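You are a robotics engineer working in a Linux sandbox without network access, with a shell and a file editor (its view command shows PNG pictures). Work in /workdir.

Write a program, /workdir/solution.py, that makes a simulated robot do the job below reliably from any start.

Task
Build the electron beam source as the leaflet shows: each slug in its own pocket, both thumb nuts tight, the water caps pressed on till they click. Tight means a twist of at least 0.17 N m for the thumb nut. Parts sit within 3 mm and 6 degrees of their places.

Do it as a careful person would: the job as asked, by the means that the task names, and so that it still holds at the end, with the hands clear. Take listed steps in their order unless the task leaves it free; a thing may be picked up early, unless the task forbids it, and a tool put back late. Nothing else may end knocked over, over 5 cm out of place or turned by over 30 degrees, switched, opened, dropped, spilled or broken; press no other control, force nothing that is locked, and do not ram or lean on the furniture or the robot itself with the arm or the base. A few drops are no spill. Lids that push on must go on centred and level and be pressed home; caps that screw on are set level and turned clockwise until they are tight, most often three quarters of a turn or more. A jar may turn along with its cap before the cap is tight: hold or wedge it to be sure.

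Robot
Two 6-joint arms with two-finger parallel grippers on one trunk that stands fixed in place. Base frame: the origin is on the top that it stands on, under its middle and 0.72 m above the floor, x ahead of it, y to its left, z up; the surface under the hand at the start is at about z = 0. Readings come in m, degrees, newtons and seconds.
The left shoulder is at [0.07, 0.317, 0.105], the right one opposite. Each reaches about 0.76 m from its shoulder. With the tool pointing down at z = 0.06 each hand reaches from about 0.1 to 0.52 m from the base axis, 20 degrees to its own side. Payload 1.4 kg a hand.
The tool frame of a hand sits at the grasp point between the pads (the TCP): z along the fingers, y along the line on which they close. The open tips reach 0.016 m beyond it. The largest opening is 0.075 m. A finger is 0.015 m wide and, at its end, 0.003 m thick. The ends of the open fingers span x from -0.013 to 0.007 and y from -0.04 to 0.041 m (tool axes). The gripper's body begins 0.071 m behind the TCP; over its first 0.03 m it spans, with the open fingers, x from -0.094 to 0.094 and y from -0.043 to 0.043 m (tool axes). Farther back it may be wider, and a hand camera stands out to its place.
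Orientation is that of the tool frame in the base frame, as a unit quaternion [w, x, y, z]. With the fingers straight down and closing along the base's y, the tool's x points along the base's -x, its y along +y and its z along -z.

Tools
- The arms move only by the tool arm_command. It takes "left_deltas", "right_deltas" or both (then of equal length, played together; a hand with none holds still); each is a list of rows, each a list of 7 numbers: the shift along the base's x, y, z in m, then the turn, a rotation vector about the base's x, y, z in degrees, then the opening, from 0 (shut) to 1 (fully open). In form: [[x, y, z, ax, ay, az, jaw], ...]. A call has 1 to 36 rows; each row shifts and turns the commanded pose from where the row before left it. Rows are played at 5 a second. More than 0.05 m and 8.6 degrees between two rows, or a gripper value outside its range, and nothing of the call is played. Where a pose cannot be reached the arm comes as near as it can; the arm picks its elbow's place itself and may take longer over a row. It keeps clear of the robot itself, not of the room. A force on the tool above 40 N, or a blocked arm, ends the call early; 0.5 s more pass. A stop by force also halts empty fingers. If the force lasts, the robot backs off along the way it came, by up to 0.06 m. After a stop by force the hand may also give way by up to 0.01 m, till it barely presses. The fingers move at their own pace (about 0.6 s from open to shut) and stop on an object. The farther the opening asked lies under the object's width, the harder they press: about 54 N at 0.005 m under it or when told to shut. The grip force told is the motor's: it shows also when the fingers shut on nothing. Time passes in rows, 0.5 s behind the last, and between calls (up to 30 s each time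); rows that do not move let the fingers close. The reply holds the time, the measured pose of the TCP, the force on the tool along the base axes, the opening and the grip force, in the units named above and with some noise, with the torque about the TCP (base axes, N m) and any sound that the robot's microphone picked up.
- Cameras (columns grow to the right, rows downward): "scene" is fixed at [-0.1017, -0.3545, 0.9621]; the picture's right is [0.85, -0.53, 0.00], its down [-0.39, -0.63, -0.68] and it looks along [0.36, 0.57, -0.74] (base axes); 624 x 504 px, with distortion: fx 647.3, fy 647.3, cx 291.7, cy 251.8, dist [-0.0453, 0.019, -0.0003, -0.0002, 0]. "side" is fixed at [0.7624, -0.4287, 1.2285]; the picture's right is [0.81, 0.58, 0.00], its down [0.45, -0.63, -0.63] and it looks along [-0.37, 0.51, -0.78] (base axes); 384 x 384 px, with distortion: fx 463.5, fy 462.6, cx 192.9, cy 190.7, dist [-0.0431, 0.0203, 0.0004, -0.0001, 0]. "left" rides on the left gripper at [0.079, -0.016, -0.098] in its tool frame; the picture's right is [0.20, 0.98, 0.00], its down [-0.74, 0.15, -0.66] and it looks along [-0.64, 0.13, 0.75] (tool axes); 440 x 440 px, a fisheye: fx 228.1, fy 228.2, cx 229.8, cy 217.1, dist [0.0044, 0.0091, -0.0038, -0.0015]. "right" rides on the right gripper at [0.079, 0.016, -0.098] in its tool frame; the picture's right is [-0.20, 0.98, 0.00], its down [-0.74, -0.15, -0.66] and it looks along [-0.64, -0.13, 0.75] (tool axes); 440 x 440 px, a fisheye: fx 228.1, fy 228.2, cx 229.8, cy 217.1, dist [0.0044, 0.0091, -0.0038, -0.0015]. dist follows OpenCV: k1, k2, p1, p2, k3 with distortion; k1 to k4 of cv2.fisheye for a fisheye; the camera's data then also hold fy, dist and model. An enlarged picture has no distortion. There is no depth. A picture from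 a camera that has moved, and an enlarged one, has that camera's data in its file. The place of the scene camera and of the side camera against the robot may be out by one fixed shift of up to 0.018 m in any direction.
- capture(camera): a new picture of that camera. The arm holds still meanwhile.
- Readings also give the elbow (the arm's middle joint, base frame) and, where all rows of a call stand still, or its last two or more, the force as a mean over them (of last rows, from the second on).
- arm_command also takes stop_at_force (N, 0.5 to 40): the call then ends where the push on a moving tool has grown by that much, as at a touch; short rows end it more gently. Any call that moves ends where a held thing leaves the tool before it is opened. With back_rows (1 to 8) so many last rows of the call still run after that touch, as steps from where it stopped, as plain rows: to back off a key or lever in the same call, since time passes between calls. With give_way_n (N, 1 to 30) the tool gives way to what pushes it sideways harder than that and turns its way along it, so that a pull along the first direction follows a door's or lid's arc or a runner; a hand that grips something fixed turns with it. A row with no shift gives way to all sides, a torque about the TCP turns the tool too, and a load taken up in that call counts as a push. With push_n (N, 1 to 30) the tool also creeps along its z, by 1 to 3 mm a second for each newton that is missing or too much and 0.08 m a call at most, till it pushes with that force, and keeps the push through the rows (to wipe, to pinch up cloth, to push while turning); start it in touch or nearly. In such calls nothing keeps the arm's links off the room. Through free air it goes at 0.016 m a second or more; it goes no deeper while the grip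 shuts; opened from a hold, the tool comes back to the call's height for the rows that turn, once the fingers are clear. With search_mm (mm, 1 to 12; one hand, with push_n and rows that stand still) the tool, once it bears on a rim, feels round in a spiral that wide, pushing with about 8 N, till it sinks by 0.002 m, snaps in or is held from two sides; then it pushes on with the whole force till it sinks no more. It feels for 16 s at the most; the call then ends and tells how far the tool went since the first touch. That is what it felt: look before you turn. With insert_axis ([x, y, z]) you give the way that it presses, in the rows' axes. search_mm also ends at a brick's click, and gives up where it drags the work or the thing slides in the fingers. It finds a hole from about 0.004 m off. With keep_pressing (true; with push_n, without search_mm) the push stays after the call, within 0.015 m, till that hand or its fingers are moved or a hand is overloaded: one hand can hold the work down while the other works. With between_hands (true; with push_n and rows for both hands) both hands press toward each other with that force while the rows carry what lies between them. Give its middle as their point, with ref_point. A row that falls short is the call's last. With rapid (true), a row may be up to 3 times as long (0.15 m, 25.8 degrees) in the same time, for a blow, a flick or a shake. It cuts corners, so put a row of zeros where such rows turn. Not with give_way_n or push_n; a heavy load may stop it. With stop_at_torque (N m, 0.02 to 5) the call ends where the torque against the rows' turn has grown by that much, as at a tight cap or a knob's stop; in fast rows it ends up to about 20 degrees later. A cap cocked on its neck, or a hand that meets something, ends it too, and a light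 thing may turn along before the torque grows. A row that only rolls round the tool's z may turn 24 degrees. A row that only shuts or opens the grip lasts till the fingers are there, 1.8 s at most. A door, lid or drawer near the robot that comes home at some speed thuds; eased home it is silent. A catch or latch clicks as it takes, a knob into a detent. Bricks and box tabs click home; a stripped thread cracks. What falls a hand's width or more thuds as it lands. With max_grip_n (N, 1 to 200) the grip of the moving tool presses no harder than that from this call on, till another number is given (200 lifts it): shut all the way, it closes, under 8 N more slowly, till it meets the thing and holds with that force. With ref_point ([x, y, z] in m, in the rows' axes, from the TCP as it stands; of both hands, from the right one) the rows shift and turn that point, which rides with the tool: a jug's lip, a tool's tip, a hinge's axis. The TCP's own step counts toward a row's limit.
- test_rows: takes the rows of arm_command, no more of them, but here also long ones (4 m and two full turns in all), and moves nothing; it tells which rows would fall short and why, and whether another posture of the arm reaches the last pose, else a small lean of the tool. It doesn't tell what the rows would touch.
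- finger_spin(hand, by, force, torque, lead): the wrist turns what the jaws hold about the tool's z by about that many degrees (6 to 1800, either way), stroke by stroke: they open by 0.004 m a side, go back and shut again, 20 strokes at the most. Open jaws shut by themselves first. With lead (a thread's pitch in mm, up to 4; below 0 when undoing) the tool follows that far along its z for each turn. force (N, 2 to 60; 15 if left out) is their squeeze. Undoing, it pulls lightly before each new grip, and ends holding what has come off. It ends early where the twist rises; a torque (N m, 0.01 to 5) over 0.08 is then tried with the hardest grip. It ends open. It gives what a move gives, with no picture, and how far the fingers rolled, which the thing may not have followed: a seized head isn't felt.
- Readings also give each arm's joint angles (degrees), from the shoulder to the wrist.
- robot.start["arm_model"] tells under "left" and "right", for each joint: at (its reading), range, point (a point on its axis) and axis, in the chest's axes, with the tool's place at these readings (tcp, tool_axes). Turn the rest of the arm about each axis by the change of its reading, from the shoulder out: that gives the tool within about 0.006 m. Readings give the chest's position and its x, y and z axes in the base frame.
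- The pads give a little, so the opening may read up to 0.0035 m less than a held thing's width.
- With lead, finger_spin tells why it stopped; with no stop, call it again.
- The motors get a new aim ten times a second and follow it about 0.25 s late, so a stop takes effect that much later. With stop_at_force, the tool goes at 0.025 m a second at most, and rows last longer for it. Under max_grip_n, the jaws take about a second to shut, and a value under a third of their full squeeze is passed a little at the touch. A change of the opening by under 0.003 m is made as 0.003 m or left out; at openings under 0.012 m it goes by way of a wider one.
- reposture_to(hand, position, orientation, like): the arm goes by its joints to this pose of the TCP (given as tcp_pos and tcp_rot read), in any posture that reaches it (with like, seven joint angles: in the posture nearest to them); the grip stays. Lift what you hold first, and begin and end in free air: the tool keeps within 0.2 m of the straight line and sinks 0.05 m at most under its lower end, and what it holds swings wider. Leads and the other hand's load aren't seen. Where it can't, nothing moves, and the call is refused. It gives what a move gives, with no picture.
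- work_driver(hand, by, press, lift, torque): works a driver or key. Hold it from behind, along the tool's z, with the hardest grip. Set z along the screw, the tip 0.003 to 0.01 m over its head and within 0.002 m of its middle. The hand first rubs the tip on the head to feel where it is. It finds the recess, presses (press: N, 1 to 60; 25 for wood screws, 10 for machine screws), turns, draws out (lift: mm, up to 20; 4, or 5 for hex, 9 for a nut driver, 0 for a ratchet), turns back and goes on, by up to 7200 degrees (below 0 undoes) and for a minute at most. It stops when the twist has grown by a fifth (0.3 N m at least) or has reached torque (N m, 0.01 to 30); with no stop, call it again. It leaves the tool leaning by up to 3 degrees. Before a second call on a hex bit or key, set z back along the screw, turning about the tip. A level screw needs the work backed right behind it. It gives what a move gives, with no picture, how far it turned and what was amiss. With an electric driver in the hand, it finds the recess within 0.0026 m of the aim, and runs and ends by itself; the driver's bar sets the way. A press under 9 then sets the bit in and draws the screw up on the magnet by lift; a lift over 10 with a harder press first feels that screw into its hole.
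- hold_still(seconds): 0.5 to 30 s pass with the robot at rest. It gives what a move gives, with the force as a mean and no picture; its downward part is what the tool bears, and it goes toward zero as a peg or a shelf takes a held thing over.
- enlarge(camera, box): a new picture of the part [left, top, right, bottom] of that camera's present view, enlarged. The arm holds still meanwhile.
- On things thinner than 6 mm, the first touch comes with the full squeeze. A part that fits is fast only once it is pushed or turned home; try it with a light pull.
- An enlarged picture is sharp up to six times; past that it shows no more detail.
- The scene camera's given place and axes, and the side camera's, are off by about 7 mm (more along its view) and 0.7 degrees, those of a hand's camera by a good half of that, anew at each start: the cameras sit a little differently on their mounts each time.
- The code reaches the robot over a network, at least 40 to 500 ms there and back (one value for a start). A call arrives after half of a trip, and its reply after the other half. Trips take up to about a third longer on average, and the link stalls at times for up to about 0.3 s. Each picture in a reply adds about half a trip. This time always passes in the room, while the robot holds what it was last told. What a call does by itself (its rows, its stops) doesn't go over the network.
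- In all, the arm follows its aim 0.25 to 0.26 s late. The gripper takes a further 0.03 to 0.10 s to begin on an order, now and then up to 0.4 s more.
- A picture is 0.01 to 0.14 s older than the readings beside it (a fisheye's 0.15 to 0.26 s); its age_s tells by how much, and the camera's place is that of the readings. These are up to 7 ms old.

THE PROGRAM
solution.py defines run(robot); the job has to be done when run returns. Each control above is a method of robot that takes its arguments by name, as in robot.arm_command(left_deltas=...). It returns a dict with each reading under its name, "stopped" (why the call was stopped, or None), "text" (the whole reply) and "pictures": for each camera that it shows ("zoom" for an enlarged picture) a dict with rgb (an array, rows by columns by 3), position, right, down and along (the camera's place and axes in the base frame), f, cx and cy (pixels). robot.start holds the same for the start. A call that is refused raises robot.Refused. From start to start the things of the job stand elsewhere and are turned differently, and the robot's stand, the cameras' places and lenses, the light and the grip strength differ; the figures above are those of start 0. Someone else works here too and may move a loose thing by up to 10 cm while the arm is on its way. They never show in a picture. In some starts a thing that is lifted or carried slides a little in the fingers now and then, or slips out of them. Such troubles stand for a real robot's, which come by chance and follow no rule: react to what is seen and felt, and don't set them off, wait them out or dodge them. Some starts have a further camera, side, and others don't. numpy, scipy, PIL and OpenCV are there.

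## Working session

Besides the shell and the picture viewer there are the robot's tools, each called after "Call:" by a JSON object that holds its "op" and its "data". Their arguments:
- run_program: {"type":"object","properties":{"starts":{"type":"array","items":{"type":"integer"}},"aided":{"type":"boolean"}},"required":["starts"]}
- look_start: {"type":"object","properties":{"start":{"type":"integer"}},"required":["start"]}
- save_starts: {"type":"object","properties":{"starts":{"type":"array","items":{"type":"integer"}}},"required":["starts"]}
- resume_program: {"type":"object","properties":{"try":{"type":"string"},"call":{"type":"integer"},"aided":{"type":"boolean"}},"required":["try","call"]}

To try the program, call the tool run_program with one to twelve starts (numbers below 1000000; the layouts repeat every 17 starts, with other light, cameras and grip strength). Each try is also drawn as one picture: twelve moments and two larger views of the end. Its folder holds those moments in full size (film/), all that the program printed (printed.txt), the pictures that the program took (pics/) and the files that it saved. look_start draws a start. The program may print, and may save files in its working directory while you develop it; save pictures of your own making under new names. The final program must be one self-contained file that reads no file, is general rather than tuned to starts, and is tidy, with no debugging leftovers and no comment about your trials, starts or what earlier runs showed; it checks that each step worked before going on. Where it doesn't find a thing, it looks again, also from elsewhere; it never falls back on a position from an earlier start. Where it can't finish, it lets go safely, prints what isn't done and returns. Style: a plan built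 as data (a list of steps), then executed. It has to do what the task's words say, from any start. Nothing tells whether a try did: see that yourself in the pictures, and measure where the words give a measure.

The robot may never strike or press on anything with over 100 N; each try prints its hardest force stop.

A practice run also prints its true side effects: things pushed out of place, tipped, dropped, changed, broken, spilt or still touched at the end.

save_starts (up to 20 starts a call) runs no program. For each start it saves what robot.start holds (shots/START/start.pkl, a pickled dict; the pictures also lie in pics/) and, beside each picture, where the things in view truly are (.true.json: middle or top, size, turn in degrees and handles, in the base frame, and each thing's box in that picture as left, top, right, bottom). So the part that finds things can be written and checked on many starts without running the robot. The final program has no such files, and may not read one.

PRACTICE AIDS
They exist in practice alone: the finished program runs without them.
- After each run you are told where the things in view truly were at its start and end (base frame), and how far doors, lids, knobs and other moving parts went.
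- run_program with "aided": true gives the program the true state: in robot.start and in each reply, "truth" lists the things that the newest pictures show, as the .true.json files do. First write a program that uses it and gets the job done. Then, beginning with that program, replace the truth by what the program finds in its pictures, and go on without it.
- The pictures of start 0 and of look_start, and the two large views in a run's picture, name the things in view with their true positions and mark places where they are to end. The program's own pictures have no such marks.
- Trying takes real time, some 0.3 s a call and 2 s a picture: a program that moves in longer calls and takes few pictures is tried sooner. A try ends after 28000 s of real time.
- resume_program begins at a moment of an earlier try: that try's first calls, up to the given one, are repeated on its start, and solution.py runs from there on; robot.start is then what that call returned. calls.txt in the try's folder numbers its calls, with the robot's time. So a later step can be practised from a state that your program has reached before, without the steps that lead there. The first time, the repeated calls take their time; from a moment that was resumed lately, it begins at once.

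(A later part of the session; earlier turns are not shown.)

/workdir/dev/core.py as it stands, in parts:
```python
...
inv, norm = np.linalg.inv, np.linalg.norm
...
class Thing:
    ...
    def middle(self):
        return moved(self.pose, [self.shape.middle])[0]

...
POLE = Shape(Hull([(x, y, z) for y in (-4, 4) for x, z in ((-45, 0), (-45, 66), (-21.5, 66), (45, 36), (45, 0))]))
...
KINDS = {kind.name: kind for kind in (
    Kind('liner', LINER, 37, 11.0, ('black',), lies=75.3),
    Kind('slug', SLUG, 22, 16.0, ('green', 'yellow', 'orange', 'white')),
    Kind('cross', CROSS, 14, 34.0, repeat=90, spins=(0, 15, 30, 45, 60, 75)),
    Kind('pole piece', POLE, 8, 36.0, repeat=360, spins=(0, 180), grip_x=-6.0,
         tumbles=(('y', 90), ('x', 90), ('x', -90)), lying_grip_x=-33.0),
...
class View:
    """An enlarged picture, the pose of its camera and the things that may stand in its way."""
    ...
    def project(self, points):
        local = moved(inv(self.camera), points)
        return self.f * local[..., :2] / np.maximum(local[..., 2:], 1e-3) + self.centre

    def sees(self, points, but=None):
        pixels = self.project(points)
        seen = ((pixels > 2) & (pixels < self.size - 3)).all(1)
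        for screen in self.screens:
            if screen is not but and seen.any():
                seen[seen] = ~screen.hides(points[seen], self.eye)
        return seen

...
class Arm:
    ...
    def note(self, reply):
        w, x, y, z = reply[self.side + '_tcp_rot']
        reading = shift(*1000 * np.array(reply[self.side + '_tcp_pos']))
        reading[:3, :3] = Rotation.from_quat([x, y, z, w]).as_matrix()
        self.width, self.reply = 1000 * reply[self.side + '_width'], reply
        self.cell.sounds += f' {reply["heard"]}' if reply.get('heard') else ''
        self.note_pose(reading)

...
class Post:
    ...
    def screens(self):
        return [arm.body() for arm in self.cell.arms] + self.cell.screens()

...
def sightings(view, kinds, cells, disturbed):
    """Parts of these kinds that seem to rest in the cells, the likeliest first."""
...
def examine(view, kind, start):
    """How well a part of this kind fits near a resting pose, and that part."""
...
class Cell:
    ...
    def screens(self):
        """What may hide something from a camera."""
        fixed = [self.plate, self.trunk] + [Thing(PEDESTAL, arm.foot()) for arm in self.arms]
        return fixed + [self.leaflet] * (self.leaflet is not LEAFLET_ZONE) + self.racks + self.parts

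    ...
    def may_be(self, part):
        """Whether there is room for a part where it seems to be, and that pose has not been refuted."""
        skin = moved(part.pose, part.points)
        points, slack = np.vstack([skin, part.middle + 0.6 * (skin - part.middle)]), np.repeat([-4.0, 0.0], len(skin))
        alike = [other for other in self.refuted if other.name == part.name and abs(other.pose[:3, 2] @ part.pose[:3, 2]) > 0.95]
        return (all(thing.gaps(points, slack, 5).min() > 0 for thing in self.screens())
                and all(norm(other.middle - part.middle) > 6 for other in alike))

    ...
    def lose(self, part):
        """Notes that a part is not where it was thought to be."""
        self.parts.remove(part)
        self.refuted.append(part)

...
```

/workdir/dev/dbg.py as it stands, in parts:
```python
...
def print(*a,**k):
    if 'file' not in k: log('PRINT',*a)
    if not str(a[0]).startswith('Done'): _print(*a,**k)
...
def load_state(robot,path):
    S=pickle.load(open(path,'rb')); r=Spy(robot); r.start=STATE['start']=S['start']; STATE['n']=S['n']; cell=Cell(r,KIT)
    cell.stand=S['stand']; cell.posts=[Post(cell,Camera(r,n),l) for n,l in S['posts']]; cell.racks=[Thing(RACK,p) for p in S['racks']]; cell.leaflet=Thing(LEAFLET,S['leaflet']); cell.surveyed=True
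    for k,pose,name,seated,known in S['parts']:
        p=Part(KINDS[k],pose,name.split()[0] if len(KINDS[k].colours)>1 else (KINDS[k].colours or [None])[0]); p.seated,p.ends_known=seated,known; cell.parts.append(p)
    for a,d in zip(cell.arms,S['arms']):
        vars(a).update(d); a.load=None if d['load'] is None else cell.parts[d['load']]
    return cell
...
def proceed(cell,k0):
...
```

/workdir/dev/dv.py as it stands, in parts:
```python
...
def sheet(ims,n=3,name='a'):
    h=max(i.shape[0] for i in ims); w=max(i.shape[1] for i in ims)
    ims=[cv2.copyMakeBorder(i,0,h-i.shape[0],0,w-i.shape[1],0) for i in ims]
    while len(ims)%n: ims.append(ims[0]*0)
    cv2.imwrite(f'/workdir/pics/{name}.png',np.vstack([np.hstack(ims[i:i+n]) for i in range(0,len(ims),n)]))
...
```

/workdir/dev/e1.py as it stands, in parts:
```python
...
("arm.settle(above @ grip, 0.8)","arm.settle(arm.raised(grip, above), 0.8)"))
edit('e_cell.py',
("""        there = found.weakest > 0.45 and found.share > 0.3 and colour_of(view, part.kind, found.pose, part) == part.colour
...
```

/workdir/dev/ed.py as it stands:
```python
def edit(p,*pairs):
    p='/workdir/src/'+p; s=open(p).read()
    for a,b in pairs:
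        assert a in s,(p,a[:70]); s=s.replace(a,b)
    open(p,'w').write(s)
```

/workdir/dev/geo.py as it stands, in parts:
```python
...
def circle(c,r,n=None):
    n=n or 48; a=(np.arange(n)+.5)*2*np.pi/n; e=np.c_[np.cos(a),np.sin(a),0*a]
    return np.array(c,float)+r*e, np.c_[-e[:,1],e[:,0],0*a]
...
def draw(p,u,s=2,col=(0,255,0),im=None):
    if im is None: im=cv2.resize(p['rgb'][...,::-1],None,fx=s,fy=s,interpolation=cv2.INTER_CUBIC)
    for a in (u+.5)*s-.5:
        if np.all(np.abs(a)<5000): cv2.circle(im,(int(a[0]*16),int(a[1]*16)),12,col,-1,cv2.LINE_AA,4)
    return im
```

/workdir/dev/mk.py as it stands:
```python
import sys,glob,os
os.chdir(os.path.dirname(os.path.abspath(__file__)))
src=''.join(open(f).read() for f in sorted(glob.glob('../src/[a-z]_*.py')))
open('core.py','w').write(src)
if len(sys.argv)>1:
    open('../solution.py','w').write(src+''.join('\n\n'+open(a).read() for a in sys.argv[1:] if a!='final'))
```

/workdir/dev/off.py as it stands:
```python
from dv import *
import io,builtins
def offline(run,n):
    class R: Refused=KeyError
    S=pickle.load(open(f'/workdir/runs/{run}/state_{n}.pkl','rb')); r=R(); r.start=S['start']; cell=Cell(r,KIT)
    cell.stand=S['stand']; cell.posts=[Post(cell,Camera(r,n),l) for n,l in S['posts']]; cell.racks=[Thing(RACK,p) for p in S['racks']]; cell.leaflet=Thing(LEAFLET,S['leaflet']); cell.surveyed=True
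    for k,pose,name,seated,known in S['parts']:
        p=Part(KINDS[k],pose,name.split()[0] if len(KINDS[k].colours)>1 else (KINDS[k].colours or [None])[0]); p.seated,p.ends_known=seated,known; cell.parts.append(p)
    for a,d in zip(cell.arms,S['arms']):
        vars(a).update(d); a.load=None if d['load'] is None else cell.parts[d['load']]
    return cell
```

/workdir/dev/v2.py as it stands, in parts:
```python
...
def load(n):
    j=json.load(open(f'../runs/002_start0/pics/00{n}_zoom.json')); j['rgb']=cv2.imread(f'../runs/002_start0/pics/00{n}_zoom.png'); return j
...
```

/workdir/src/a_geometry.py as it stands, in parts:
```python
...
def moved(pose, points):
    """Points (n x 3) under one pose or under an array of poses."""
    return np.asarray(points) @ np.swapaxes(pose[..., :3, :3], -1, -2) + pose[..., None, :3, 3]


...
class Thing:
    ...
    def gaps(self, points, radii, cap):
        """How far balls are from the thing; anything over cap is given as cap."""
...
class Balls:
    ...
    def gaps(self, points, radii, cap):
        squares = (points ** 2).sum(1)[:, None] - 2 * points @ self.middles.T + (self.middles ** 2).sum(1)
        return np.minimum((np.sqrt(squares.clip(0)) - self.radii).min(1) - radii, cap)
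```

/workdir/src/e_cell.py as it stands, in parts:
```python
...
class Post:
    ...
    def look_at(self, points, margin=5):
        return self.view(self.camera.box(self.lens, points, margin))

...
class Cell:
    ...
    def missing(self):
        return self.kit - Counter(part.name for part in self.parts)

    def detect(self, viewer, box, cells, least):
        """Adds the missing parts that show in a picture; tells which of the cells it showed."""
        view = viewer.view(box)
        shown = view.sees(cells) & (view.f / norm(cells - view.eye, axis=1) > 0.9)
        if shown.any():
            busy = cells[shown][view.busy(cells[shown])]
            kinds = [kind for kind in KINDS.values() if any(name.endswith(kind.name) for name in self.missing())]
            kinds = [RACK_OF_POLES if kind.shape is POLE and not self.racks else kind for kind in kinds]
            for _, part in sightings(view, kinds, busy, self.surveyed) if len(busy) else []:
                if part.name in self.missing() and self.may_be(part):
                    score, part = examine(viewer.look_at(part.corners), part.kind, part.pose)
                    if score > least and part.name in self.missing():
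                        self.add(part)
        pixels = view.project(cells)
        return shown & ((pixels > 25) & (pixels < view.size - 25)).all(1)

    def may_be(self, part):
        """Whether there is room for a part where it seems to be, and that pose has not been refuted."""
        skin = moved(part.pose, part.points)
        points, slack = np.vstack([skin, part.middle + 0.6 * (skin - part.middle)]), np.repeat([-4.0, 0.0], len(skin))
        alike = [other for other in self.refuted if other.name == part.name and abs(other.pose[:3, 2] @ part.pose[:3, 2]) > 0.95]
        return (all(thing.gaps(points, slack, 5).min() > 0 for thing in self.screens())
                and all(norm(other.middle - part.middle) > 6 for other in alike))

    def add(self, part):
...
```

```bash
cd /workdir/dev; cut -c1-200 ../runs/047_start165/log.txt; cat > t51.py <<'E'
from off import *
cell=offline('046_start165',375)
p=[p for p in cell.parts if p.shape is POLE and not p.seated][0]; cell.lose(p)
V=pickle.load(open('../runs/047_start165/views.pkl','rb')); ims=[]
kind=KINDS['pole piece']
for d in V:
    v=View(d,d['camera'],cell.screens()); im=draw(v,None,None,0.8)
    for s,part in sightings(v,[kind],d['cells'],True)[:1]:
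        im=draw(v,POLE,part.pose,0.8,im); print(d['n'],round(s,2),part.middle,cell.may_be(part))
    for a in v.project(d['cells'])*.8: cv2.circle(im,(int(a[0]),int(a[1])),1,(0,0,255),-1)
    ims.append(im)
sheet(ims,3)
E
python t51.py
```

```text
[375 t0] PRINT rack [ 109.9 -215.     0.     0.     0.    -0. ] [ 109.9 -215.     0. ] stand [-340.    54.8    0. ]
[376 t0]  fit examine POLE 0.77 w0.33 sh0.79 e104 [-1.8  1.9  0.1  3.5  0.  -0.1] at [ 115.7 -265.6    0.1]
[376 t0] EX sightings 0.53 [ 115.7 -265.6   33. ] 0 may False
[376 t0]  fit examine POLE 0.54 w0.34 sh0.86 e19 [-6.   1.   0.1 -2.   0.6  0.6] at [  41.5 -231.5    0.1]
[376 t0] EX sightings 0.43 [  41.5 -231.5   33. ] 0 may False
[376 t0]  fit examine POLE 0.48 w0.27 sh0.76 e-7 [-2.6  1.1  0.  -0.9  0.1  1.4] at [  64.9 -236.4    0. ]
[376 t0]  fit examine POLE 0.42 w0.35 sh0.77 e-29 [-2.7  2.1  0.1 -0.5  0.1 -3. ] at [ 114.8 -190.4    0.1]
[376 t0]  fit examine POLE 0.47 w0.41 sh0.89 e-11 [ 0.6 -0.2 -0.1  0.8  0.3 -1.4] at [ 163.1 -262.7   44.9]
[376 t0] EX sightings 0.43 [ 130.3 -266.2   45. ] 90 may False
[376 t0]  fit examine POLE 0.50 w0.41 sh0.89 e-1 [ 1.3  3.3  0.   1.5 -0.6 19.8] at [ 128.8 -189.2   45. ]
[376 t0] EX sightings 0.44 [ 159.8 -178.    45. ] 90 may False
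[376 t0]  fit examine POLE 0.62 w0.56 sh0.92 e45 [-0.5 -1.1  0.   3.3 -0.5 -0.7] at [ 127.  -268.6   45. ]
[376 t0] EX sightings 0.58 [ 159.8 -264.7   45. ] 90 may False
[376 t0]  fit examine POLE 0.51 w0.42 sh0.84 e5 [ 1.2 -3.3 -0.   2.7  0.3 -3.9] at [ 163.7 -240.8   45. ]
[376 t0] EX sightings 0.45 [ 130.7 -242.8   45. ] 90 may False
[376 t0]  fit examine POLE 0.53 w0.20 sh0.91 e14 [-2.7 -3.9  0.1  0.3  0.5 -9.3] at [  19.8 -286.4    4.1]
[376 t0]  fit examine POLE 0.68 w0.60 sh0.96 e83 [ 0.6  2.4 -0.1  0.8 -1.  -0.2] at [ 123.1 -270.1    3.9]
[376 t0] EX sightings 0.64 [ 123.2 -237.1    4. ] 90 may False
[376 t0]  fit examine POLE 0.70 w0.65 sh0.69 e65 [-0.9 -7.1  0.2  0.4 -0.5 -0.2] at [ 121.6 -239.6    4.2]
[376 t0] EX sightings 0.65 [ 121.8 -206.6    4. ] 90 may False
[376 t0]  fit examine POLE 0.47 w0.44 sh0.48 e-6 [-0.2  2.9  0.1  2.2  1.1 -2.9] at [ 102.3 -189.6    4.1]
[376 t0] EX sightings 0.41 [ 100.6 -222.5    4. ] 90 may False
[376 t0]  fit examine POLE 0.93 w0.89 sh0.92 e189 [-0.3 -1.2 -0.1 -0.4  0.5  0. ] at [ -27.8 -263.7    3.9]
[376 t0] EX sightings 0.9 [   4.1 -272.2    4. ] 90 may False
[376 t0]  fit examine POLE 0.49 w0.45 sh0.43 e-2 [-4.6 -1.2  0.3 -1.7  0.8 -5.3] at [ 102.9 -238.7    4.3]
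[376 t0] EX sightings 0.41 [ 101.6 -205.7    4. ] 90 may False
[376 t0]  fit examine POLE 0.65 w0.55 sh0.80 e50 [-0.6  4.   0.2  0.6 -0.4 -0.3] at [ 121.9 -188.5    4.2]
[376 t0] EX sightings 0.58 [ 121.8 -221.5    4. ] 90 may False
[376 t0]  fit examine POLE 0.38 w0.24 sh0.48 e-25 [-5.4 -2.1  0.2  0.2  0.8  9.1] at [ 122.1 -239.6    4.2]
[377 t0]  fit examine POLE 0.78 w0.33 sh0.91 e125 [-1.8  1.8  0.1  3.5  0.  -0.1] at [ 115.7 -265.7    0.1]
[377 t0] EX sightings 0.55 [ 115.7 -265.7   33. ] 0 may False
[377 t0]  fit examine POLE 0.44 w0.31 sh0.85 e-25 [-5.   0.9  0.1 -1.9  0.2 -0.1] at [  42.5 -231.6    0.1]
[377 t0]  fit examine POLE 0.31 w0.20 sh0.81 e-69 [-10.8   2.5   0.2   0.5  -0.4   5.1] at [  61.7 -235.     0.2]
[377 t0]  fit examine POLE 0.44 w0.35 sh0.76 e-21 [-0.8  3.  -0.  -2.1  1.3 -4.5] at [ 116.7 -189.5   -0. ]
[377 t0]  fit examine POLE 0.47 w0.43 sh0.88 e-13 [ 1.2  0.8 -0.   1.1 -0.3 -0.3] at [ 163.7 -261.7   45. ]
[377 t0] EX sightings 0.44 [ 130.9 -265.8   45. ] 90 may False
[377 t0]  fit examine POLE 0.48 w0.38 sh0.89 e-8 [ 1.   3.5  0.   1.1 -0.5 18.5] at [ 128.5 -189.    45. ]
[377 t0] EX sightings 0.42 [ 159.8 -178.6   45. ] 90 may False
[377 t0]  fit examine POLE 0.56 w0.48 sh0.89 e20 [ 0.1  8.2  0.  -0.1 -0.5  5.2] at [ 127.6 -259.3   45. ]
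[377 t0] EX sightings 0.51 [ 159.8 -252.    45. ] 90 may False
[377 t0]  fit examine POLE 0.53 w0.37 sh0.89 e15 [-3.7 -0.3  0.  -3.   1.4 -2.3] at [  33.8 -227.8   45. ]
[377 t0] EX sightings 0.44 [  65.3 -237.6   45. ] 90 may False
[377 t0]  fit examine POLE 0.51 w0.18 sh0.91 e6 [-3.3 -5.   0.  -0.2  0.1 -9.2] at [  19.2 -287.5    4. ]
[377 t0]  fit examine POLE 0.58 w0.39 sh0.68 e24 [-0.5 -4.2  0.1  0.7 -0.4 -0.5] at [ 122.  -236.7    4.1]
[377 t0] EX sightings 0.45 [ 122.3 -203.7    4. ] 90 may False
[377 t0]  fit examine POLE 0.69 w0.62 sh0.96 e86 [-0.2  2.8  0.1  1.  -0.4 -0.2] at [ 122.3 -269.7    4.1]
[377 t0] EX sightings 0.65 [ 122.5 -236.7    4. ] 90 may False
[377 t0]  fit examine POLE 0.72 w0.64 sh0.80 e76 [-0.1  2.4  0.   0.7 -1.2 -0.3] at [ 167.4 -225.1    4. ]
[377 t0] EX sightings 0.66 [ 134.4 -224.9    4. ] 90 may False
[377 t0]  fit examine POLE 0.93 w0.90 sh0.92 e192 [-0.3 -1.2 -0.1 -0.4  0.5  0. ] at [ -27.8 -263.7    3.9]
[377 t0] EX sightings 0.91 [   4.1 -272.3    4. ] 90 may False
[377 t0]  fit examine POLE 0.64 w0.52 sh0.79 e43 [-0.5  0.4  0.1 -0.1 -0.5  0.2] at [ 122.  -192.1    4.1]
[377 t0] EX sightings 0.56 [ 122.1 -225.1    4. ] 90 may False
[377 t0]  fit examine POLE 0.35 w0.26 sh0.36 e-28 [ 1.9 -1.9  0.1 -0.  -0.4  1.7] at [ 109.4 -239.4    4.1]
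[377 t0]  fit examine POLE 0.38 w0.27 sh1.00 e-51 [ 5.7  1.  -0.1 -1.5  1.9  4.8] at [  33.2 -281.5    3.9]
[379 t1682]  fit examine POLE 0.74 w0.60 sh0.46 e45 [ 0.3 -2.  -0.4  1.7 -0.3  1.1] at [ -27.2 -264.5   -0.4]
[379 t1682] EX sightings 0.62 [ -27.2 -264.5   33. ] 0 may True
[379 t1682]  fit examine POLE 0.97 w0.92 sh0.59 e110 [-3.5 -0.5 -0.5 -0.  -0.   0.3] at [ -31.  -263.     3.5]
[379 t1682] EX sightings 0.9 [   0.9 -271.4    4. ] 90 may False
[379 t1682]  fit examine POLE 0.97 w0.92 sh0.59 e110 [ -3.6 -15.5  -0.4  -0.1   0.    0.3] at [ -31.1 -263.     3.6]
[379 t1682] EX sightings 0.9 [   0.8 -271.4    4. ] 90 may False
[379 t1682]  fit examine POLE 0.97 w0.92 sh0.59 e110 [-3.6 -5.5 -0.4 -0.1 -0.   0.3] at [ -31.1 -263.     3.6]
[379 t1682] EX sightings 0.9 [   0.9 -271.4    4. ] 90 may False
[379 t1682]  fit examine POLE 0.97 w0.92 sh0.59 e110 [ -3.6 -20.5  -0.4  -0.1  -0.   -7.2] at [ -31.1 -263.     3.6]
[379 t1682] EX sightings 0.9 [   0.8 -271.4    4. ] 90 may False
[380 t1682]  fit examine POLE 0.36 w0.29 sh0.99 e-58 [ 3.6 -0.7  0.2  1.8  0.7  0. ] at [ -23.5 -265.1    0.2]
[381 t1682]  fit examine POLE 0.41 w0.06 sh1.00 e-35 [ 3.9 -3.1  0.  -0.6  0.3 -3. ] at [  76.4 -235.6    0. ]
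[381 t1682]  fit examine POLE 0.36 w0.22 sh0.88 e-58 [-0.2  2.   0.   0.4 -0.6 -3.7] at [  47.3 -230.5    0. ]
[381 t1682]  fit examine POLE 0.40 w0.19 sh0.96 e-44 [-6.1  1.2 -0.1  0.6 -0.1 -5.6] at [  26.4 -226.3   -0.1]
[381 t1682]  fit examine POLE 0.36 w0.22 sh0.74 e-50 [ 1.2  2.   0.2  0.5 -0.3  1.4] at [ 103.7 -215.5    0.2]
[381 t1682]  fit examine POLE 0.51 w0.39 sh0.83 e4 [-1.9  6.1  0.3 -0.5  0.2  0.5] at [  65.6 -186.4   45.3]
[381 t1682] EX sightings 0.43 [  65.9 -219.4   45. ] 90 may False
[381 t1682]  fit examine POLE 0.34 w0.33 sh1.00 e-74 [ 1.4  2.4  0.4  2.2 -0.8  7.3] at [ -16.1 -220.1   45.4]
[381 t1682]  fit examine POLE 0.29 w0.20 sh0.88 e-85 [-3.6 -0.2 -0.6  0.8  0.5  4.3] at [  58.9 -232.7   44.4]
[381 t1682]  fit examine POLE 0.35 w0.03 sh0.52 e-38 [-0.9  1.4  1.1 -0.2 -0.4  0.6] at [  56.6 -351.1   46.1]
[381 t1682]  fit examine POLE 0.58 w0.55 sh0.87 e27 [-0.5  1.5 -0.1  0.   0.8  0.5] at [  97.  -191.     3.9]
[381 t1682] EX sightings 0.55 [  97.3 -224.     4. ] 90 may False
[381 t1682]  fit examine POLE 0.55 w0.21 sh0.93 e20 [-1.7 -4.2 -0.3 -0.2 -0.  -8.8] at [  15.8 -286.7    3.7]
[381 t1682]  fit examine POLE 0.36 w0.33 sh0.93 e-49 [-6.9 -8.8  0.1 -0.3  0.   7.5] at [  90.6 -166.3    4.1]
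[381 t1682]  fit examine POLE 0.43 w0.38 sh0.55 e-15 [-5.5  3.4  0.5  0.  -2.7 -5.3] at [ 107.  -189.1    4.5]
[381 t1682]  fit examine POLE 0.91 w0.83 sh0.93 e152 [-3.6 -5.5 -0.4 -0.  -0.1  0.3] at [ -31.1 -263.     3.6]
[381 t1682] EX sightings 0.86 [   0.8 -271.4    4. ] 90 may False
[381 t1682]  fit examine POLE 0.59 w0.56 sh0.85 e29 [ 4.8 -9.5  0.1 -0.5  0.6  0.2] at [  97.3 -237.     4.1]
[381 t1682] EX sightings 0.56 [  97.1 -204.     4. ] 90 may False
[381 t1682]  fit examine POLE 0.14 w0.05 sh0.43 e-67 [-0.7  3.4 -0.4  0.8  0.5  6.2] at [  56.8 -314.1    3.6]
[381 t1682]  fit examine POLE 0.58 w0.52 sh0.52 e17 [ 0.2  2.4  0.4  1.2 -0.2 -4.6] at [ 107.7 -190.1    4.4]
[381 t1682] EX sightings 0.5 [ 109.4 -223.1    4. ] 90 may False
[383 t1685]  fit examine POLE 0.50 w0.49 sh0.52 e0 [-2.5 -8.  -0.2  0.9  0.3 -3.4] at [ -25.  -265.5   -0.2]
[383 t1685] EX sightings 0.45 [ -25.  -265.5   33. ] 0 may True
[383 t1685]  fit examine POLE 0.97 w0.90 sh0.63 e115 [-3.3 -1.2 -0.4  0.2  0.2  0.3] at [ -30.8 -263.7    3.6]
[383 t1685] EX sightings 0.89 [   1.1 -272.     4. ] 90 may False
[383 t1685]  fit examine POLE 0.97 w0.89 sh0.63 e115 [ -3.3 -21.1  -0.3   0.1   0.2  -7.3] at [ -30.8 -263.6    3.7]
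[383 t1685] EX sightings 0.89 [   1.1 -272.     4. ] 90 may False
[383 t1685]  fit examine POLE 0.97 w0.90 sh0.63 e115 [-3.3 -1.2 -0.4  0.2  0.2  0.3] at [ -30.8 -263.7    3.6]
[383 t1685] EX sightings 0.89 [   1.1 -272.     4. ] 90 may False
[383 t1685]  fit examine POLE 0.97 w0.89 sh0.63 e115 [ -3.3 -16.1  -0.3   0.1   0.2   0.3] at [ -30.8 -263.6    3.7]
[383 t1685] EX sightings 0.89 [   1.1 -272.     4. ] 90 may False
[383 t1685]  fit examine POLE 0.52 w0.06 sh0.62 e6 [ 4.2 -2.8  0.   0.  -0.1 -7.2] at [ -23.3 -235.3    4. ]
[384 t1685]  fit examine POLE 0.37 w0.06 sh0.93 e-53 [ 2.1 -1.2 -0.1  0.1  0.3 -2.8] at [  39.6 -228.7   -0.1]
[384 t1685]  fit examine POLE 0.41 w0.01 sh0.85 e-38 [-10.4  -4.3  -0.5  -1.3  -0.2  -2.2] at [  62.1 -236.8   -0.5]
[384 t1685]  fit examine POLE 0.37 w0.26 sh0.67 e-42 [-2.8  1.  -0.1  0.2  0.2 -6.1] at [ 114.7 -221.5   -0.1]
[384 t1685]  fit examine POLE 0.41 w0.26 sh0.84 e-34 [ 8.2 -3.8  0.1  0.2  0.3  1.2] at [  60.7 -236.3    0.1]
[384 t1685]  fit examine POLE 0.34 w0.33 sh1.00 e-75 [-2.4  2.8 -0.1  1.8  0.5 -1.7] at [ -14.9 -219.7   44.9]
[384 t1685]  fit examine POLE 0.30 w0.25 sh0.88 e-82 [ 0.9  0.6 -0.1  1.6 -0.5 -1.8] at [  68.4 -231.9   44.9]
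[384 t1685]  fit examine POLE 0.36 w0.04 sh0.49 e-32 [-2.4  0.2  0.9 -1.1  0.2  0. ] at [  60.1 -352.3   45.9]
[384 t1685]  fit examine POLE 0.42 w0.28 sh1.00 e-40 [ 7.8  0.8 -0.1 -1.2  0.6  2.8] at [  50.3 -221.7   44.9]
[384 t1685]  fit examine POLE 0.57 w0.54 sh0.84 e23 [-0.5  1.1 -0.3  0.   0.9  0.6] at [  97.  -191.4    3.7]
[384 t1685] EX sightings 0.54 [  97.4 -224.4    4. ] 90 may False
[384 t1685]  fit examine POLE 0.44 w0.19 sh0.94 e-24 [-2.7 -6.4  0.4  0.  -0.7 -5.1] at [  14.8 -288.9    4.4]
[384 t1685]  fit examine POLE 0.53 w0.50 sh0.61 e8 [-2.7  1.6  0.2 -1.4 -0.2 -2.7] at [ 109.8 -190.9    4.2]
[384 t1685] EX sightings 0.48 [ 108.3 -223.9    4. ] 90 may False
[384 t1685]  fit examine POLE 0.56 w0.49 sh0.95 e23 [ 0.8 -4.4  0.5 -0.8 -1.9 -0.2] at [  93.3 -161.9    4.5]
[384 t1685] EX sightings 0.52 [  93.2 -194.9    4. ] 90 may False
[384 t1685]  fit examine POLE 0.93 w0.88 sh0.94 e160 [-3.5 -1.1 -0.4 -0.4 -0.1  0.2] at [ -31.  -263.6    3.6]
[384 t1685] EX sightings 0.9 [   0.9 -272.     4. ] 90 may False
[384 t1685]  fit examine POLE 0.61 w0.56 sh0.85 e34 [  5.1 -10.2   0.   -0.4   0.8   0.4] at [  97.6 -237.7    4. ]
[384 t1685] EX sightings 0.57 [  97.3 -204.7    4. ] 90 may False
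[384 t1685]  fit examine POLE 0.59 w0.55 sh0.51 e20 [ 0.   1.6  0.5  1.2 -0.8 -4.5] at [ 107.5 -190.9    4.5]
[384 t1685] EX sightings 0.52 [ 109.2 -223.9    4. ] 90 may False
[384 t1685]  fit examine POLE 0.17 w0.04 sh0.46 e-69 [ 3.3  1.4  0.1 -0.3 -0.2  2.7] at [  65.8 -306.1    4.1]
[385 t1685]  fit examine POLE 0.76 w0.33 sh0.81 e103 [-1.8  1.8  0.1  3.5  0.  -0. ] at [ 115.7 -265.7    0.1]
[385 t1685] EX sightings 0.52 [ 115.7 -265.7   33. ] 0 may False
[385 t1685]  fit examine POLE 0.46 w0.23 sh0.86 e-19 [-5.1  1.   0.1 -1.9  0.3 -0.1] at [  42.4 -231.5    0.1]
[385 t1685]  fit examine POLE 0.47 w0.27 sh0.76 e-10 [-2.5  1.5  0.  -0.6 -0.   1.5] at [  65. -236.    0.]
[385 t1685]  fit examine POLE 0.38 w0.31 sh0.77 e-46 [-2.4  3.7  0.1  1.   0.1 -2.1] at [ 115.1 -188.8    0.1]
[385 t1685]  fit examine POLE 0.48 w0.44 sh0.88 e-8 [ 1.1  0.  -0.   1.1  0.3 -1.1] at [ 163.6 -262.5   45. ]
[385 t1685] EX sightings 0.45 [ 130.8 -266.1   45. ] 90 may False
[385 t1685]  fit examine POLE 0.49 w0.39 sh0.89 e-5 [ 1.3  4.5 -0.1  1.1 -0.4 19. ] at [ 128.8 -188.    44.9]
[385 t1685] EX sightings 0.43 [ 160.  -177.2   45. ] 90 may False
[385 t1685]  fit examine POLE 0.48 w0.39 sh0.89 e-10 [ 0.5  0.3 -0.  -1.5 -1.1 -3. ] at [  38.  -227.2   45. ]
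[385 t1685] EX sightings 0.42 [  69.3 -237.4   45. ] 90 may False
[385 t1685]  fit examine POLE 0.60 w0.54 sh0.94 e39 [-0.4 -1.1 -0.   3.2 -0.5 -0.7] at [ 127.1 -268.6   45. ]
[385 t1685] EX sightings 0.56 [ 159.9 -264.7   45. ] 90 may False
[385 t1685]  fit examine POLE 0.54 w0.23 sh0.91 e15 [-2.6 -3.9  0.   0.1  0.9 -9.2] at [  19.9 -286.4    4. ]
[385 t1685]  fit examine POLE 0.69 w0.62 sh0.96 e87 [ 0.4  2.5 -0.   0.9 -0.8 -0.2] at [ 122.9 -270.     4. ]
[385 t1685] EX sightings 0.65 [ 122.9 -237.     4. ] 90 may False
[385 t1685]  fit examine POLE 0.59 w0.41 sh0.69 e27 [-0.2 -4.7  0.   0.3 -0.5 -0.4] at [ 122.3 -237.2    4. ]
[385 t1685] EX sightings 0.47 [ 122.5 -204.2    4. ] 90 may False
[385 t1685]  fit examine POLE 0.52 w0.52 sh0.48 e5 [ 1.5  1.9  0.3  2.3  2.4 -3.2] at [ 104.  -190.6    4.3]
[385 t1685] EX sightings 0.47 [ 102.1 -223.5    4. ] 90 may False
[385 t1685]  fit examine POLE 0.93 w0.89 sh0.92 e188 [-0.3 -1.2 -0.1 -0.3  0.5  0. ] at [ -27.8 -263.7    3.9]
[385 t1685] EX sightings 0.9 [   4.  -272.2    4. ] 90 may False
[385 t1685]  fit examine POLE 0.66 w0.57 sh0.80 e53 [-0.5  3.9  0.2  0.5 -0.7 -0.2] at [ 122.  -188.6    4.2]
[385 t1685] EX sightings 0.6 [ 121.9 -221.6    4. ] 90 may False
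[385 t1685]  fit examine POLE 0.50 w0.42 sh0.41 e1 [-4.4  1.3  0.3 -0.8  2.2 -6.6] at [ 103.1 -236.2    4.3]
[385 t1685] EX sightings 0.4 [ 102.6 -203.2    4. ] 90 may False
[385 t1685]  fit examine POLE 0.38 w0.21 sh0.51 e-26 [-4.6 -2.1  0.1  0.2 -0.1  9. ] at [ 122.9 -239.6    4.1]
[387 t1689]  fit examine POLE 0.51 w0.26 sh0.71 e4 [-1.3 -0.5 -0.1  0.6 -0.1  0.1] at [  26.2 -228.    -0.1]
[387 t1689]  fit examine POLE 0.47 w0.34 sh0.67 e-9 [ 8.2 -0.2  0.1  2.7 -0.4  1.4] at [  50.7 -227.7    0.1]
[387 t1689]  fit examine POLE 0.53 w0.46 sh0.74 e9 [ 1.1 -2.5 -0.   1.6  1.1  8.3] at [ -26.4 -265.    -0. ]
[387 t1689] EX sightings 0.47 [ -26.4 -265.    33. ] 0 may True
[387 t1689]  fit examine POLE 0.40 w0.31 sh0.79 e-32 [-10.5  -0.5   0.4   0.7   1.5   1.6] at [ -18.  -268.     0.4]
[387 t1689]  fit examine POLE 0.39 w0.25 sh1.00 e-46 [-0.2 -2.8 -0.2 -0.6  0.8  0.8] at [  17.3 -225.3   44.8]
[387 t1689]  fit examine POLE 0.41 w0.33 sh0.89 e-28 [ 1.1  1.  -0.1  0.6 -0.9  2.8] at [  -6.4 -226.5   44.9]
[387 t1689]  fit examine POLE 0.40 w0.09 sh0.84 e-34 [-1.5 -1.2  0.  -0.4  0.3  0.2] at [  36.  -233.7   45. ]
[387 t1689]  fit examine POLE 0.46 w0.28 sh0.77 e-11 [ 1.7 -4.1 -0.2  0.2 -0.5 -1.1] at [  54.2 -231.6   44.8]
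[387 t1689]  fit examine POLE 0.40 w0.34 sh0.72 e-30 [ 1.9  2.  -0.5 -0.2  0.5 -0.1] at [  99.4 -165.5    3.5]
[387 t1689]  fit examine POLE 0.66 w0.30 sh0.87 e57 [-0.2 -2.7  0.3 -0.3 -0.5 -9. ] at [  17.3 -285.2    4.3]
[387 t1689] EX sightings 0.47 [  -8.3 -264.5    4. ] 90 may False
[387 t1689]  fit examine POLE 0.65 w0.54 sh0.90 e53 [-2.8 -1.3 -0.4 -0.3 -0.2  0.1] at [ -30.3 -263.8    3.6]
[387 t1689] EX sightings 0.59 [   1.6 -272.3    4. ] 90 may False
[387 t1689]  fit examine POLE 0.53 w0.30 sh0.95 e10 [ 2.5 -2.3 -0.   1.1 -0.4 -6.5] at [  25.  -229.8    4. ]
[387 t1689] EX sightings 0.41 [  17.1 -261.9    4. ] 90 may False
[387 t1689]  fit examine POLE 0.95 w0.88 sh0.86 e151 [-2.8 -6.3 -0.4 -0.4 -0.   0.1] at [ -30.3 -263.8    3.6]
[387 t1689] EX sightings 0.9 [   1.6 -272.3    4. ] 90 may False
[387 t1689]  fit examine POLE 0.60 w0.35 sh0.63 e23 [ 2.2 -4.3 -0.6  0.1 -2.7  0.8] at [  94.7 -231.8    3.4]
[387 t1689] EX sightings 0.44 [  94.2 -198.8    4. ] 90 may False
[387 t1689]  fit examine POLE 0.34 w0.28 sh0.75 e-47 [-1.5 -0.3 -0.1 -0.6  0.5 -2.5] at [ 101.  -212.8    3.9]
[387 t1689]  fit examine POLE 0.60 w0.56 sh0.72 e29 [ 0.7  3.3 -0.6  0.2 -1.6  8.2] at [  48.2 -224.2    3.4]
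[387 t1689] EX sightings 0.55 [  81.2 -223.8    4. ] 90 may False
[388 t1689]  fit examine POLE 0.46 w0.29 sh0.77 e-17 [ 1.5 -1.3  0.2 -1.6  0.6 -2. ] at [  79.  -238.8    0.2]
[388 t1689]  fit examine POLE 0.50 w0.36 sh0.68 e-0 [ 6.4  7.7  0.9 -0.6  0.2 -0.2] at [  83.9 -184.8    0.9]
[388 t1689]  fit examine POLE 0.39 w0.29 sh0.74 e-40 [0.4 0.9 0.1 0.5 0.2 0.5] at [ 112.9 -206.6    0.1]
[388 t1689]  fit examine POLE 0.44 w0.30 sh0.64 e-19 [-1.4  2.4  0.2  1.1 -0.9 -0.4] at [  56.1 -240.1    0.2]
[388 t1689]  fit examine POLE 0.69 w0.10 sh0.61 e56 [ 5.3  8.2 -0.1 -0.1  0.   0.6] at [ 222.8 -159.3   44.9]
[388 t1689]  fit examine POLE 0.49 w0.40 sh0.88 e-3 [ 2.2 -0.8  0.4  1.4  0.9 -4.4] at [  64.7 -193.3   45.4]
[388 t1689] EX sightings 0.43 [  66.5 -226.3   45. ] 90 may False
[388 t1689]  fit examine POLE 0.64 w0.41 sh0.91 e48 [-12.2  -0.9  -0.2  -0.1   0.1   0.4] at [ 190.3 -163.4   44.8]
[388 t1689] EX sightings 0.52 [ 223.  -158.8   45. ] 90 may True
[388 t1689]  fit examine POLE 0.20 w0.03 sh0.52 e-75 [ 1.   4.6 -0.3 -0.4 -0.2  5.6] at [ 148.5 -357.9   44.7]
[388 t1689]  fit examine POLE 0.61 w0.58 sh0.85 e35 [ 0.3  0.8  0.1 -0.6  0.8  0.4] at [  97.8 -191.7    4.1]
[388 t1689] EX sightings 0.58 [  98.  -224.7    4. ] 90 may False
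[388 t1689]  fit examine POLE 0.51 w0.44 sh0.57 e3 [-7.5  2.8  0.9 -0.3 -4.7 -2. ] at [ 105.  -189.7    4.9]
[388 t1689] EX sightings 0.44 [ 103.8 -222.7    4. ] 90 may False
[388 t1689]  fit examine POLE 0.52 w0.49 sh0.47 e4 [-0.9 -1.8  0.9 -2.2 -2.2 -3.6] at [ 106.6 -239.3    4.9]
[388 t1689] EX sightings 0.45 [ 108.7 -206.3    4. ] 90 may False
[388 t1689]  fit examine POLE 0.20 w0.20 sh1.00 e-130 [ -0.4   1.4   0.1  -1.    0.4 -10.2] at [ 187.1 -366.1    4.1]
[388 t1689]  fit examine POLE 0.62 w0.59 sh0.52 e27 [ 0.5  1.7  1.   1.  -0.2 -4.7] at [ 108.  -190.8    5. ]
[388 t1689] EX sightings 0.56 [ 109.6 -223.8    4. ] 90 may False
[388 t1689]  fit examine POLE 0.20 w0.16 sh1.00 e-140 [ 0.1  1.   0.3 -0.7 -1.1 -9.4] at [ 187.6 -366.5    4.3]
[388 t1689]  fit examine POLE 0.58 w0.45 sh0.38 e12 [  6.4 -10.2   0.3   1.5  -0.8  -4.1] at [ 108.9 -177.7    4.3]
[388 t1689]  fit examine POLE 0.31 w0.26 sh0.64 e-62 [ 6.3  1.8 -0.3 -0.4  0.5  0.9] at [ 113.8 -230.7    3.7]
[389 t1689]  fit examine POLE 0.64 w0.35 sh1.00 e51 [-1.4 -0.2 -0.1 -0.1  0.2 -0.2] at [ 188.9 -163.6   44.9]
[389 t1689] EX detect 0.49 [ 221.6 -159.1   45. ] 90 may True
[389 t1689] PRINT {'pole piece': 1}
376 0.9 [   4.06 -272.23    4.  ] False
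377 0.91 [   4.08 -272.27    4.  ] False
379 0.9 [   0.83 -271.35    4.  ] False
381 0.86 [   0.78 -271.37    4.  ] False
383 0.89 [   1.11 -272.04    4.  ] False
384 0.9 [   0.91 -272.01    4.  ] False
385 0.9 [   4.03 -272.22    4.  ] False
387 0.77 [   1.56 -272.24    4.  ] False
388 0.58 [  98.04 -224.66    4.  ] False
```

View /workdir/pics/a.png

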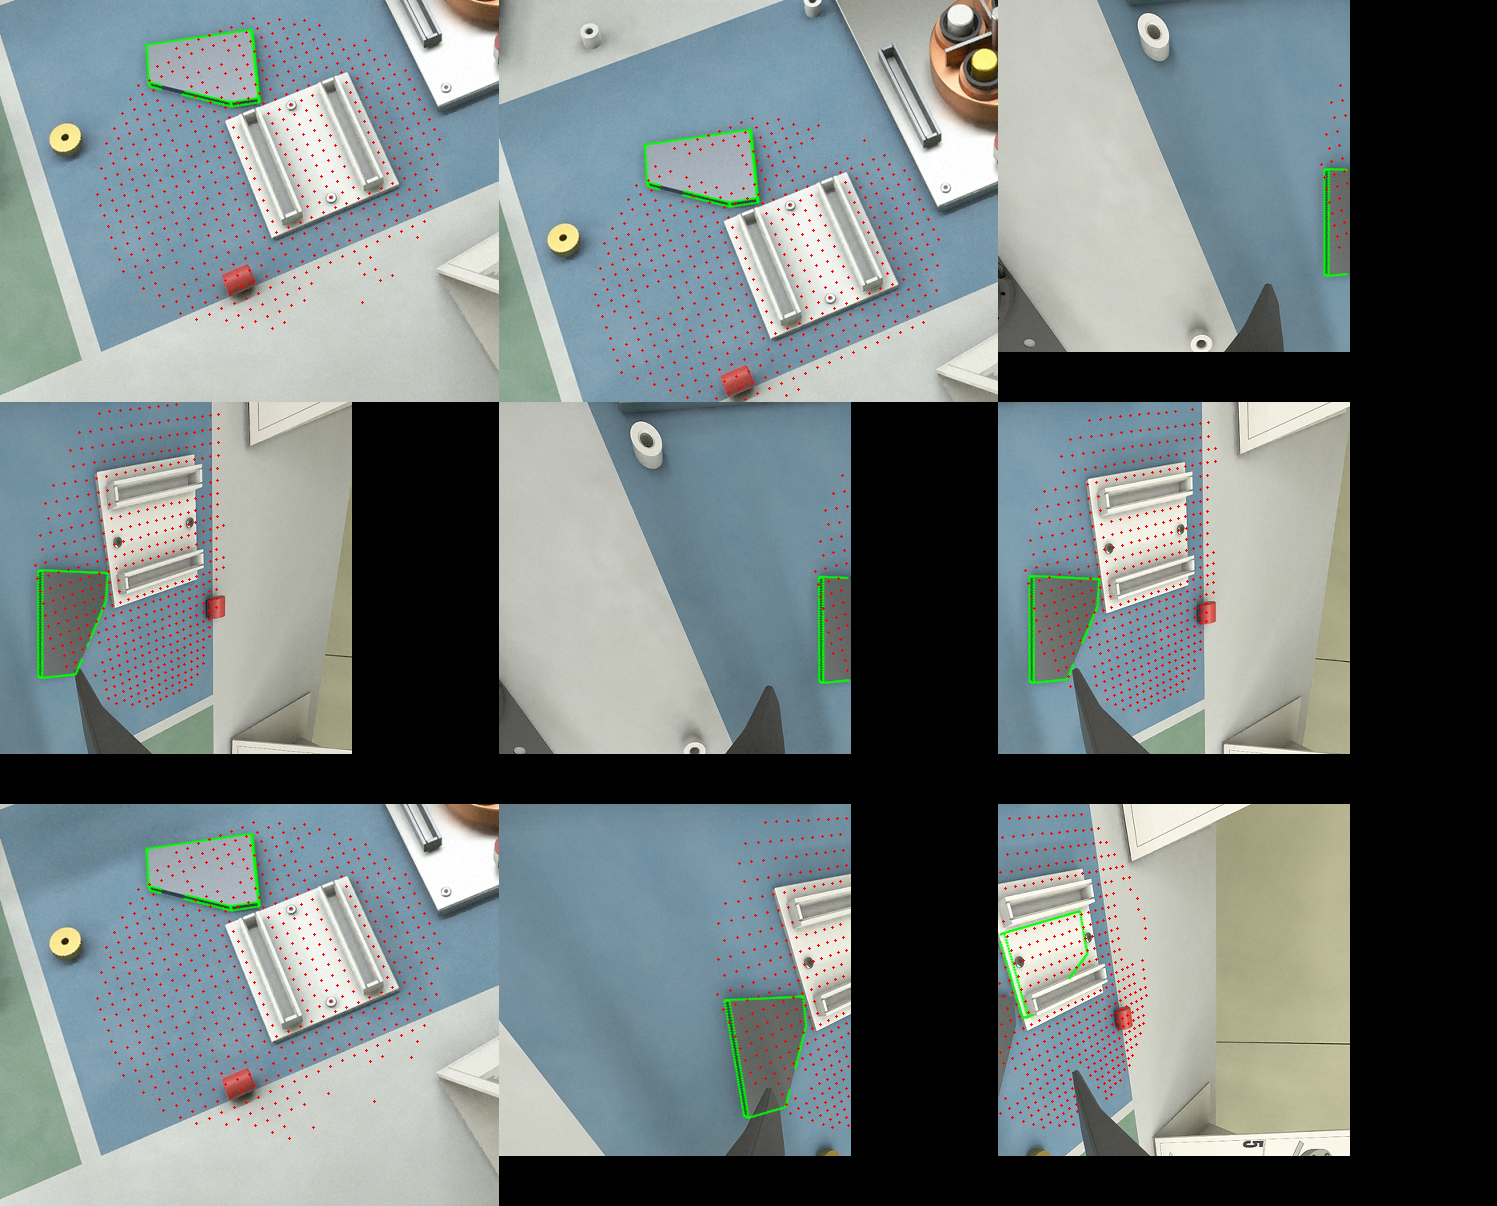

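```bash
cd /workdir/dev; cat > t52.py <<'E'
from off import *
cell=offline('046_start165',375)
p=[p for p in cell.parts if p.shape is POLE and not p.seated][0]; cell.lose(p)
V=pickle.load(open('../runs/047_start165/views.pkl','rb'))
kind=KINDS['pole piece']
for d in V[:8]:
    v=View(d,d['camera'],cell.screens()); s,part=sightings(v,[kind],d['cells'],True)[0]
    skin = moved(part.pose, part.points)
    points, slack = np.vstack([skin, part.middle + 0.6 * (skin - part.middle)]), np.repeat([-4.0, 0.0], len(skin))
    for t in cell.screens():
        if t.gaps(points,slack,5).min()<=0:
            w=View(d,d['camera'],[x for x in cell.screens() if x is not t])
            print(d['n'],round(s,2),getattr(t,'name',t),t.middle,'its own score there',round(examine(w,t.kind,t.pose)[0],2))
E
python t52.py; grep -n "class Thing" -A42 ../src/a_geometry.py
```

```text
376 0.9 red cap [  11.74 -300.86    8.82] its own score there 0.0
377 0.91 red cap [  11.74 -300.86    8.82] its own score there 0.0
379 0.9 red cap [  11.74 -300.86    8.82] its own score there 0.0
381 0.86 red cap [  11.74 -300.86    8.82] its own score there 0.0
383 0.89 red cap [  11.74 -300.86    8.82] its own score there 0.0
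384 0.9 red cap [  11.74 -300.86    8.82] its own score there 0.0
385 0.9 red cap [  11.74 -300.86    8.82] its own score there 0.0
387 0.77 red cap [  11.74 -300.86    8.82] its own score there 0.0
265:class Thing:
266-    """A shape at a pose."""
267-
268-    def __init__(self, shape, pose):
269-        self.shape, self.pose = shape, pose
270-
271-    @property
272-    def middle(self):
273-        return moved(self.pose, [self.shape.middle])[0]
274-
275-    @property
276-    def corners(self):
277-        return moved(self.pose, self.shape.corners)
278-
279-    def hides(self, points, eye):
280-        back = inv(self.pose)
281-        return self.shape.hides(moved(back, points), moved(back, [eye])[0])
282-
283-    def gaps(self, points, radii, cap):
284-        """How far balls are from the thing; anything over cap is given as cap."""
285-        local, out = moved(inv(self.pose), points), np.full(len(points), float(cap))
286-        near = np.maximum(self.shape.low - local, local - self.shape.high).max(1) - radii < cap
287-        if near.any():
288-            out[near] = np.minimum(self.shape.distance(local[near]) - radii[near], cap)
289-        return out
290-
291-
292-class Balls:
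293-    """Balls that wrap an arm."""
294-
295-    def __init__(self, middles, radii):
296-        self.middles, self.radii = middles, radii
297-
298-    def hides(self, points, eye):
299-        ways = self.middles - eye
300-        along = np.clip(unit(points - eye) @ ways.T, 0, norm(points - eye, axis=1)[:, None])
301-        return ((ways ** 2).sum(1) - 2 * along * (unit(points - eye) @ ways.T) + along ** 2 < self.radii ** 2).any(1)
302-
303-    def gaps(self, points, radii, cap):
304-        squares = (points ** 2).sum(1)[:, None] - 2 * points @ self.middles.T + (self.middles ** 2).sum(1)
305-        return np.minimum((np.sqrt(squares.clip(0)) - self.radii).min(1) - radii, cap)
306-
307-
```

```bash
cd /workdir/dev; cat ed.py; python - <<'E'
from ed import edit
edit('e_cell.py',
("""            for _, part in sightings(view, kinds, busy, self.surveyed) if len(busy) else []:
                if part.name in self.missing() and self.may_be(part):
""","""            for score, part in sightings(view, kinds, busy, self.surveyed) if len(busy) else []:
                if part.name in self.missing() and self.surveyed and score > 0.75:
                    self.lose_ousted(viewer, part)
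                if part.name in self.missing() and self.may_be(part):
"""),
('''    def may_be(self, part):
        """Whether there is room for a part where it seems to be, and that pose has not been refuted."""
        skin = moved(part.pose, part.points)
        points, slack = np.vstack([skin, part.middle + 0.6 * (skin - part.middle)]), np.repeat([-4.0, 0.0], len(skin))
        alike = [other for other in self.refuted if other.name == part.name and abs(other.pose[:3, 2] @ part.pose[:3, 2]) > 0.95]
        return (all(thing.gaps(points, slack, 5).min() > 0 for thing in self.screens())
                and all(norm(other.middle - part.middle) > 6 for other in alike))
''','''    def in_place_of(self, part):
        """The things that are thought to be where a part seems to be."""
        skin = moved(part.pose, part.points)
        points, slack = np.vstack([skin, part.middle + 0.6 * (skin - part.middle)]), np.repeat([-4.0, 0.0], len(skin))
        return [thing for thing in self.screens() if thing.gaps(points, slack, 5).min() <= 0]

    def may_be(self, part):
        """Whether there is room for a part where it seems to be, and that pose has not been refuted."""
        alike = [other for other in self.refuted if other.name == part.name and abs(other.pose[:3, 2] @ part.pose[:3, 2]) > 0.95]
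        return all(norm(other.middle - part.middle) > 6 for other in alike) and not self.in_place_of(part)

    def lose_ousted(self, viewer, part):
        """Looks whether the loose parts that were in a part's place are still there: it may have knocked them away."""
        for other in self.in_place_of(part):
            if other in self.parts and other.kind is not part.kind and not other.seated:
                if examine(viewer.look_at(other.corners), other.kind, other.pose)[0] < 0.55:
                    self.lose(other)
'''))
E
python mk.py; cat > t53.py <<'E'
from off import *
cell=offline('046_start165',375)
V=pickle.load(open('../runs/047_start165/views.pkl','rb'))
for d in V:
    v=View(d,d['camera'],cell.screens())
    print(d['n'],[(p.name,round(examine(v,p.kind,p.pose)[0],2)) for p in cell.parts if not p.seated and v.sees(p.middle[None],p)[0]])
E
python t53.py
cat > x17.py <<'E'
def run(robot):
    now=robot.start
    cell=load_state(robot,'/workdir/runs/046_start165/state_375.pkl')
    for a in cell.arms: a.note(now); a.aim=a.reading; a.jaw=a.width; a.parking=a.joints
    cell.lose([p for p in cell.parts if p.shape is POLE and not p.seated][0])
    proceed(cell,10)
E
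python mk.py dbg.py x17.py
```

```text
def edit(p,*pairs):
    p='/workdir/src/'+p; s=open(p).read()
    for a,b in pairs:
        assert a in s,(p,a[:70]); s=s.replace(a,b)
    open(p,'w').write(s)
376 [('nut', np.float64(0.89)), ('pole piece', np.float64(0.37)), ('red cap', 0.0)]
377 [('nut', np.float64(0.87)), ('pole piece', np.float64(0.36)), ('insulator', np.float64(0.7)), ('insulator', np.float64(0.74)), ('red cap', 0.0)]
379 [('insulator', np.float64(0.8)), ('insulator', np.float64(0.57))]
381 [('nut', 0.0), ('pole piece', np.float64(0.2)), ('red cap', 0.0)]
383 [('insulator', np.float64(0.81)), ('insulator', np.float64(0.63))]
384 [('nut', 0.0), ('pole piece', np.float64(0.16)), ('red cap', 0.0)]
385 [('nut', np.float64(0.87)), ('pole piece', np.float64(0.44)), ('red cap', 0.0)]
387 [('red cap', 0.0)]
388 [('pole piece', np.float64(0.26)), ('red cap', 0.0)]
```

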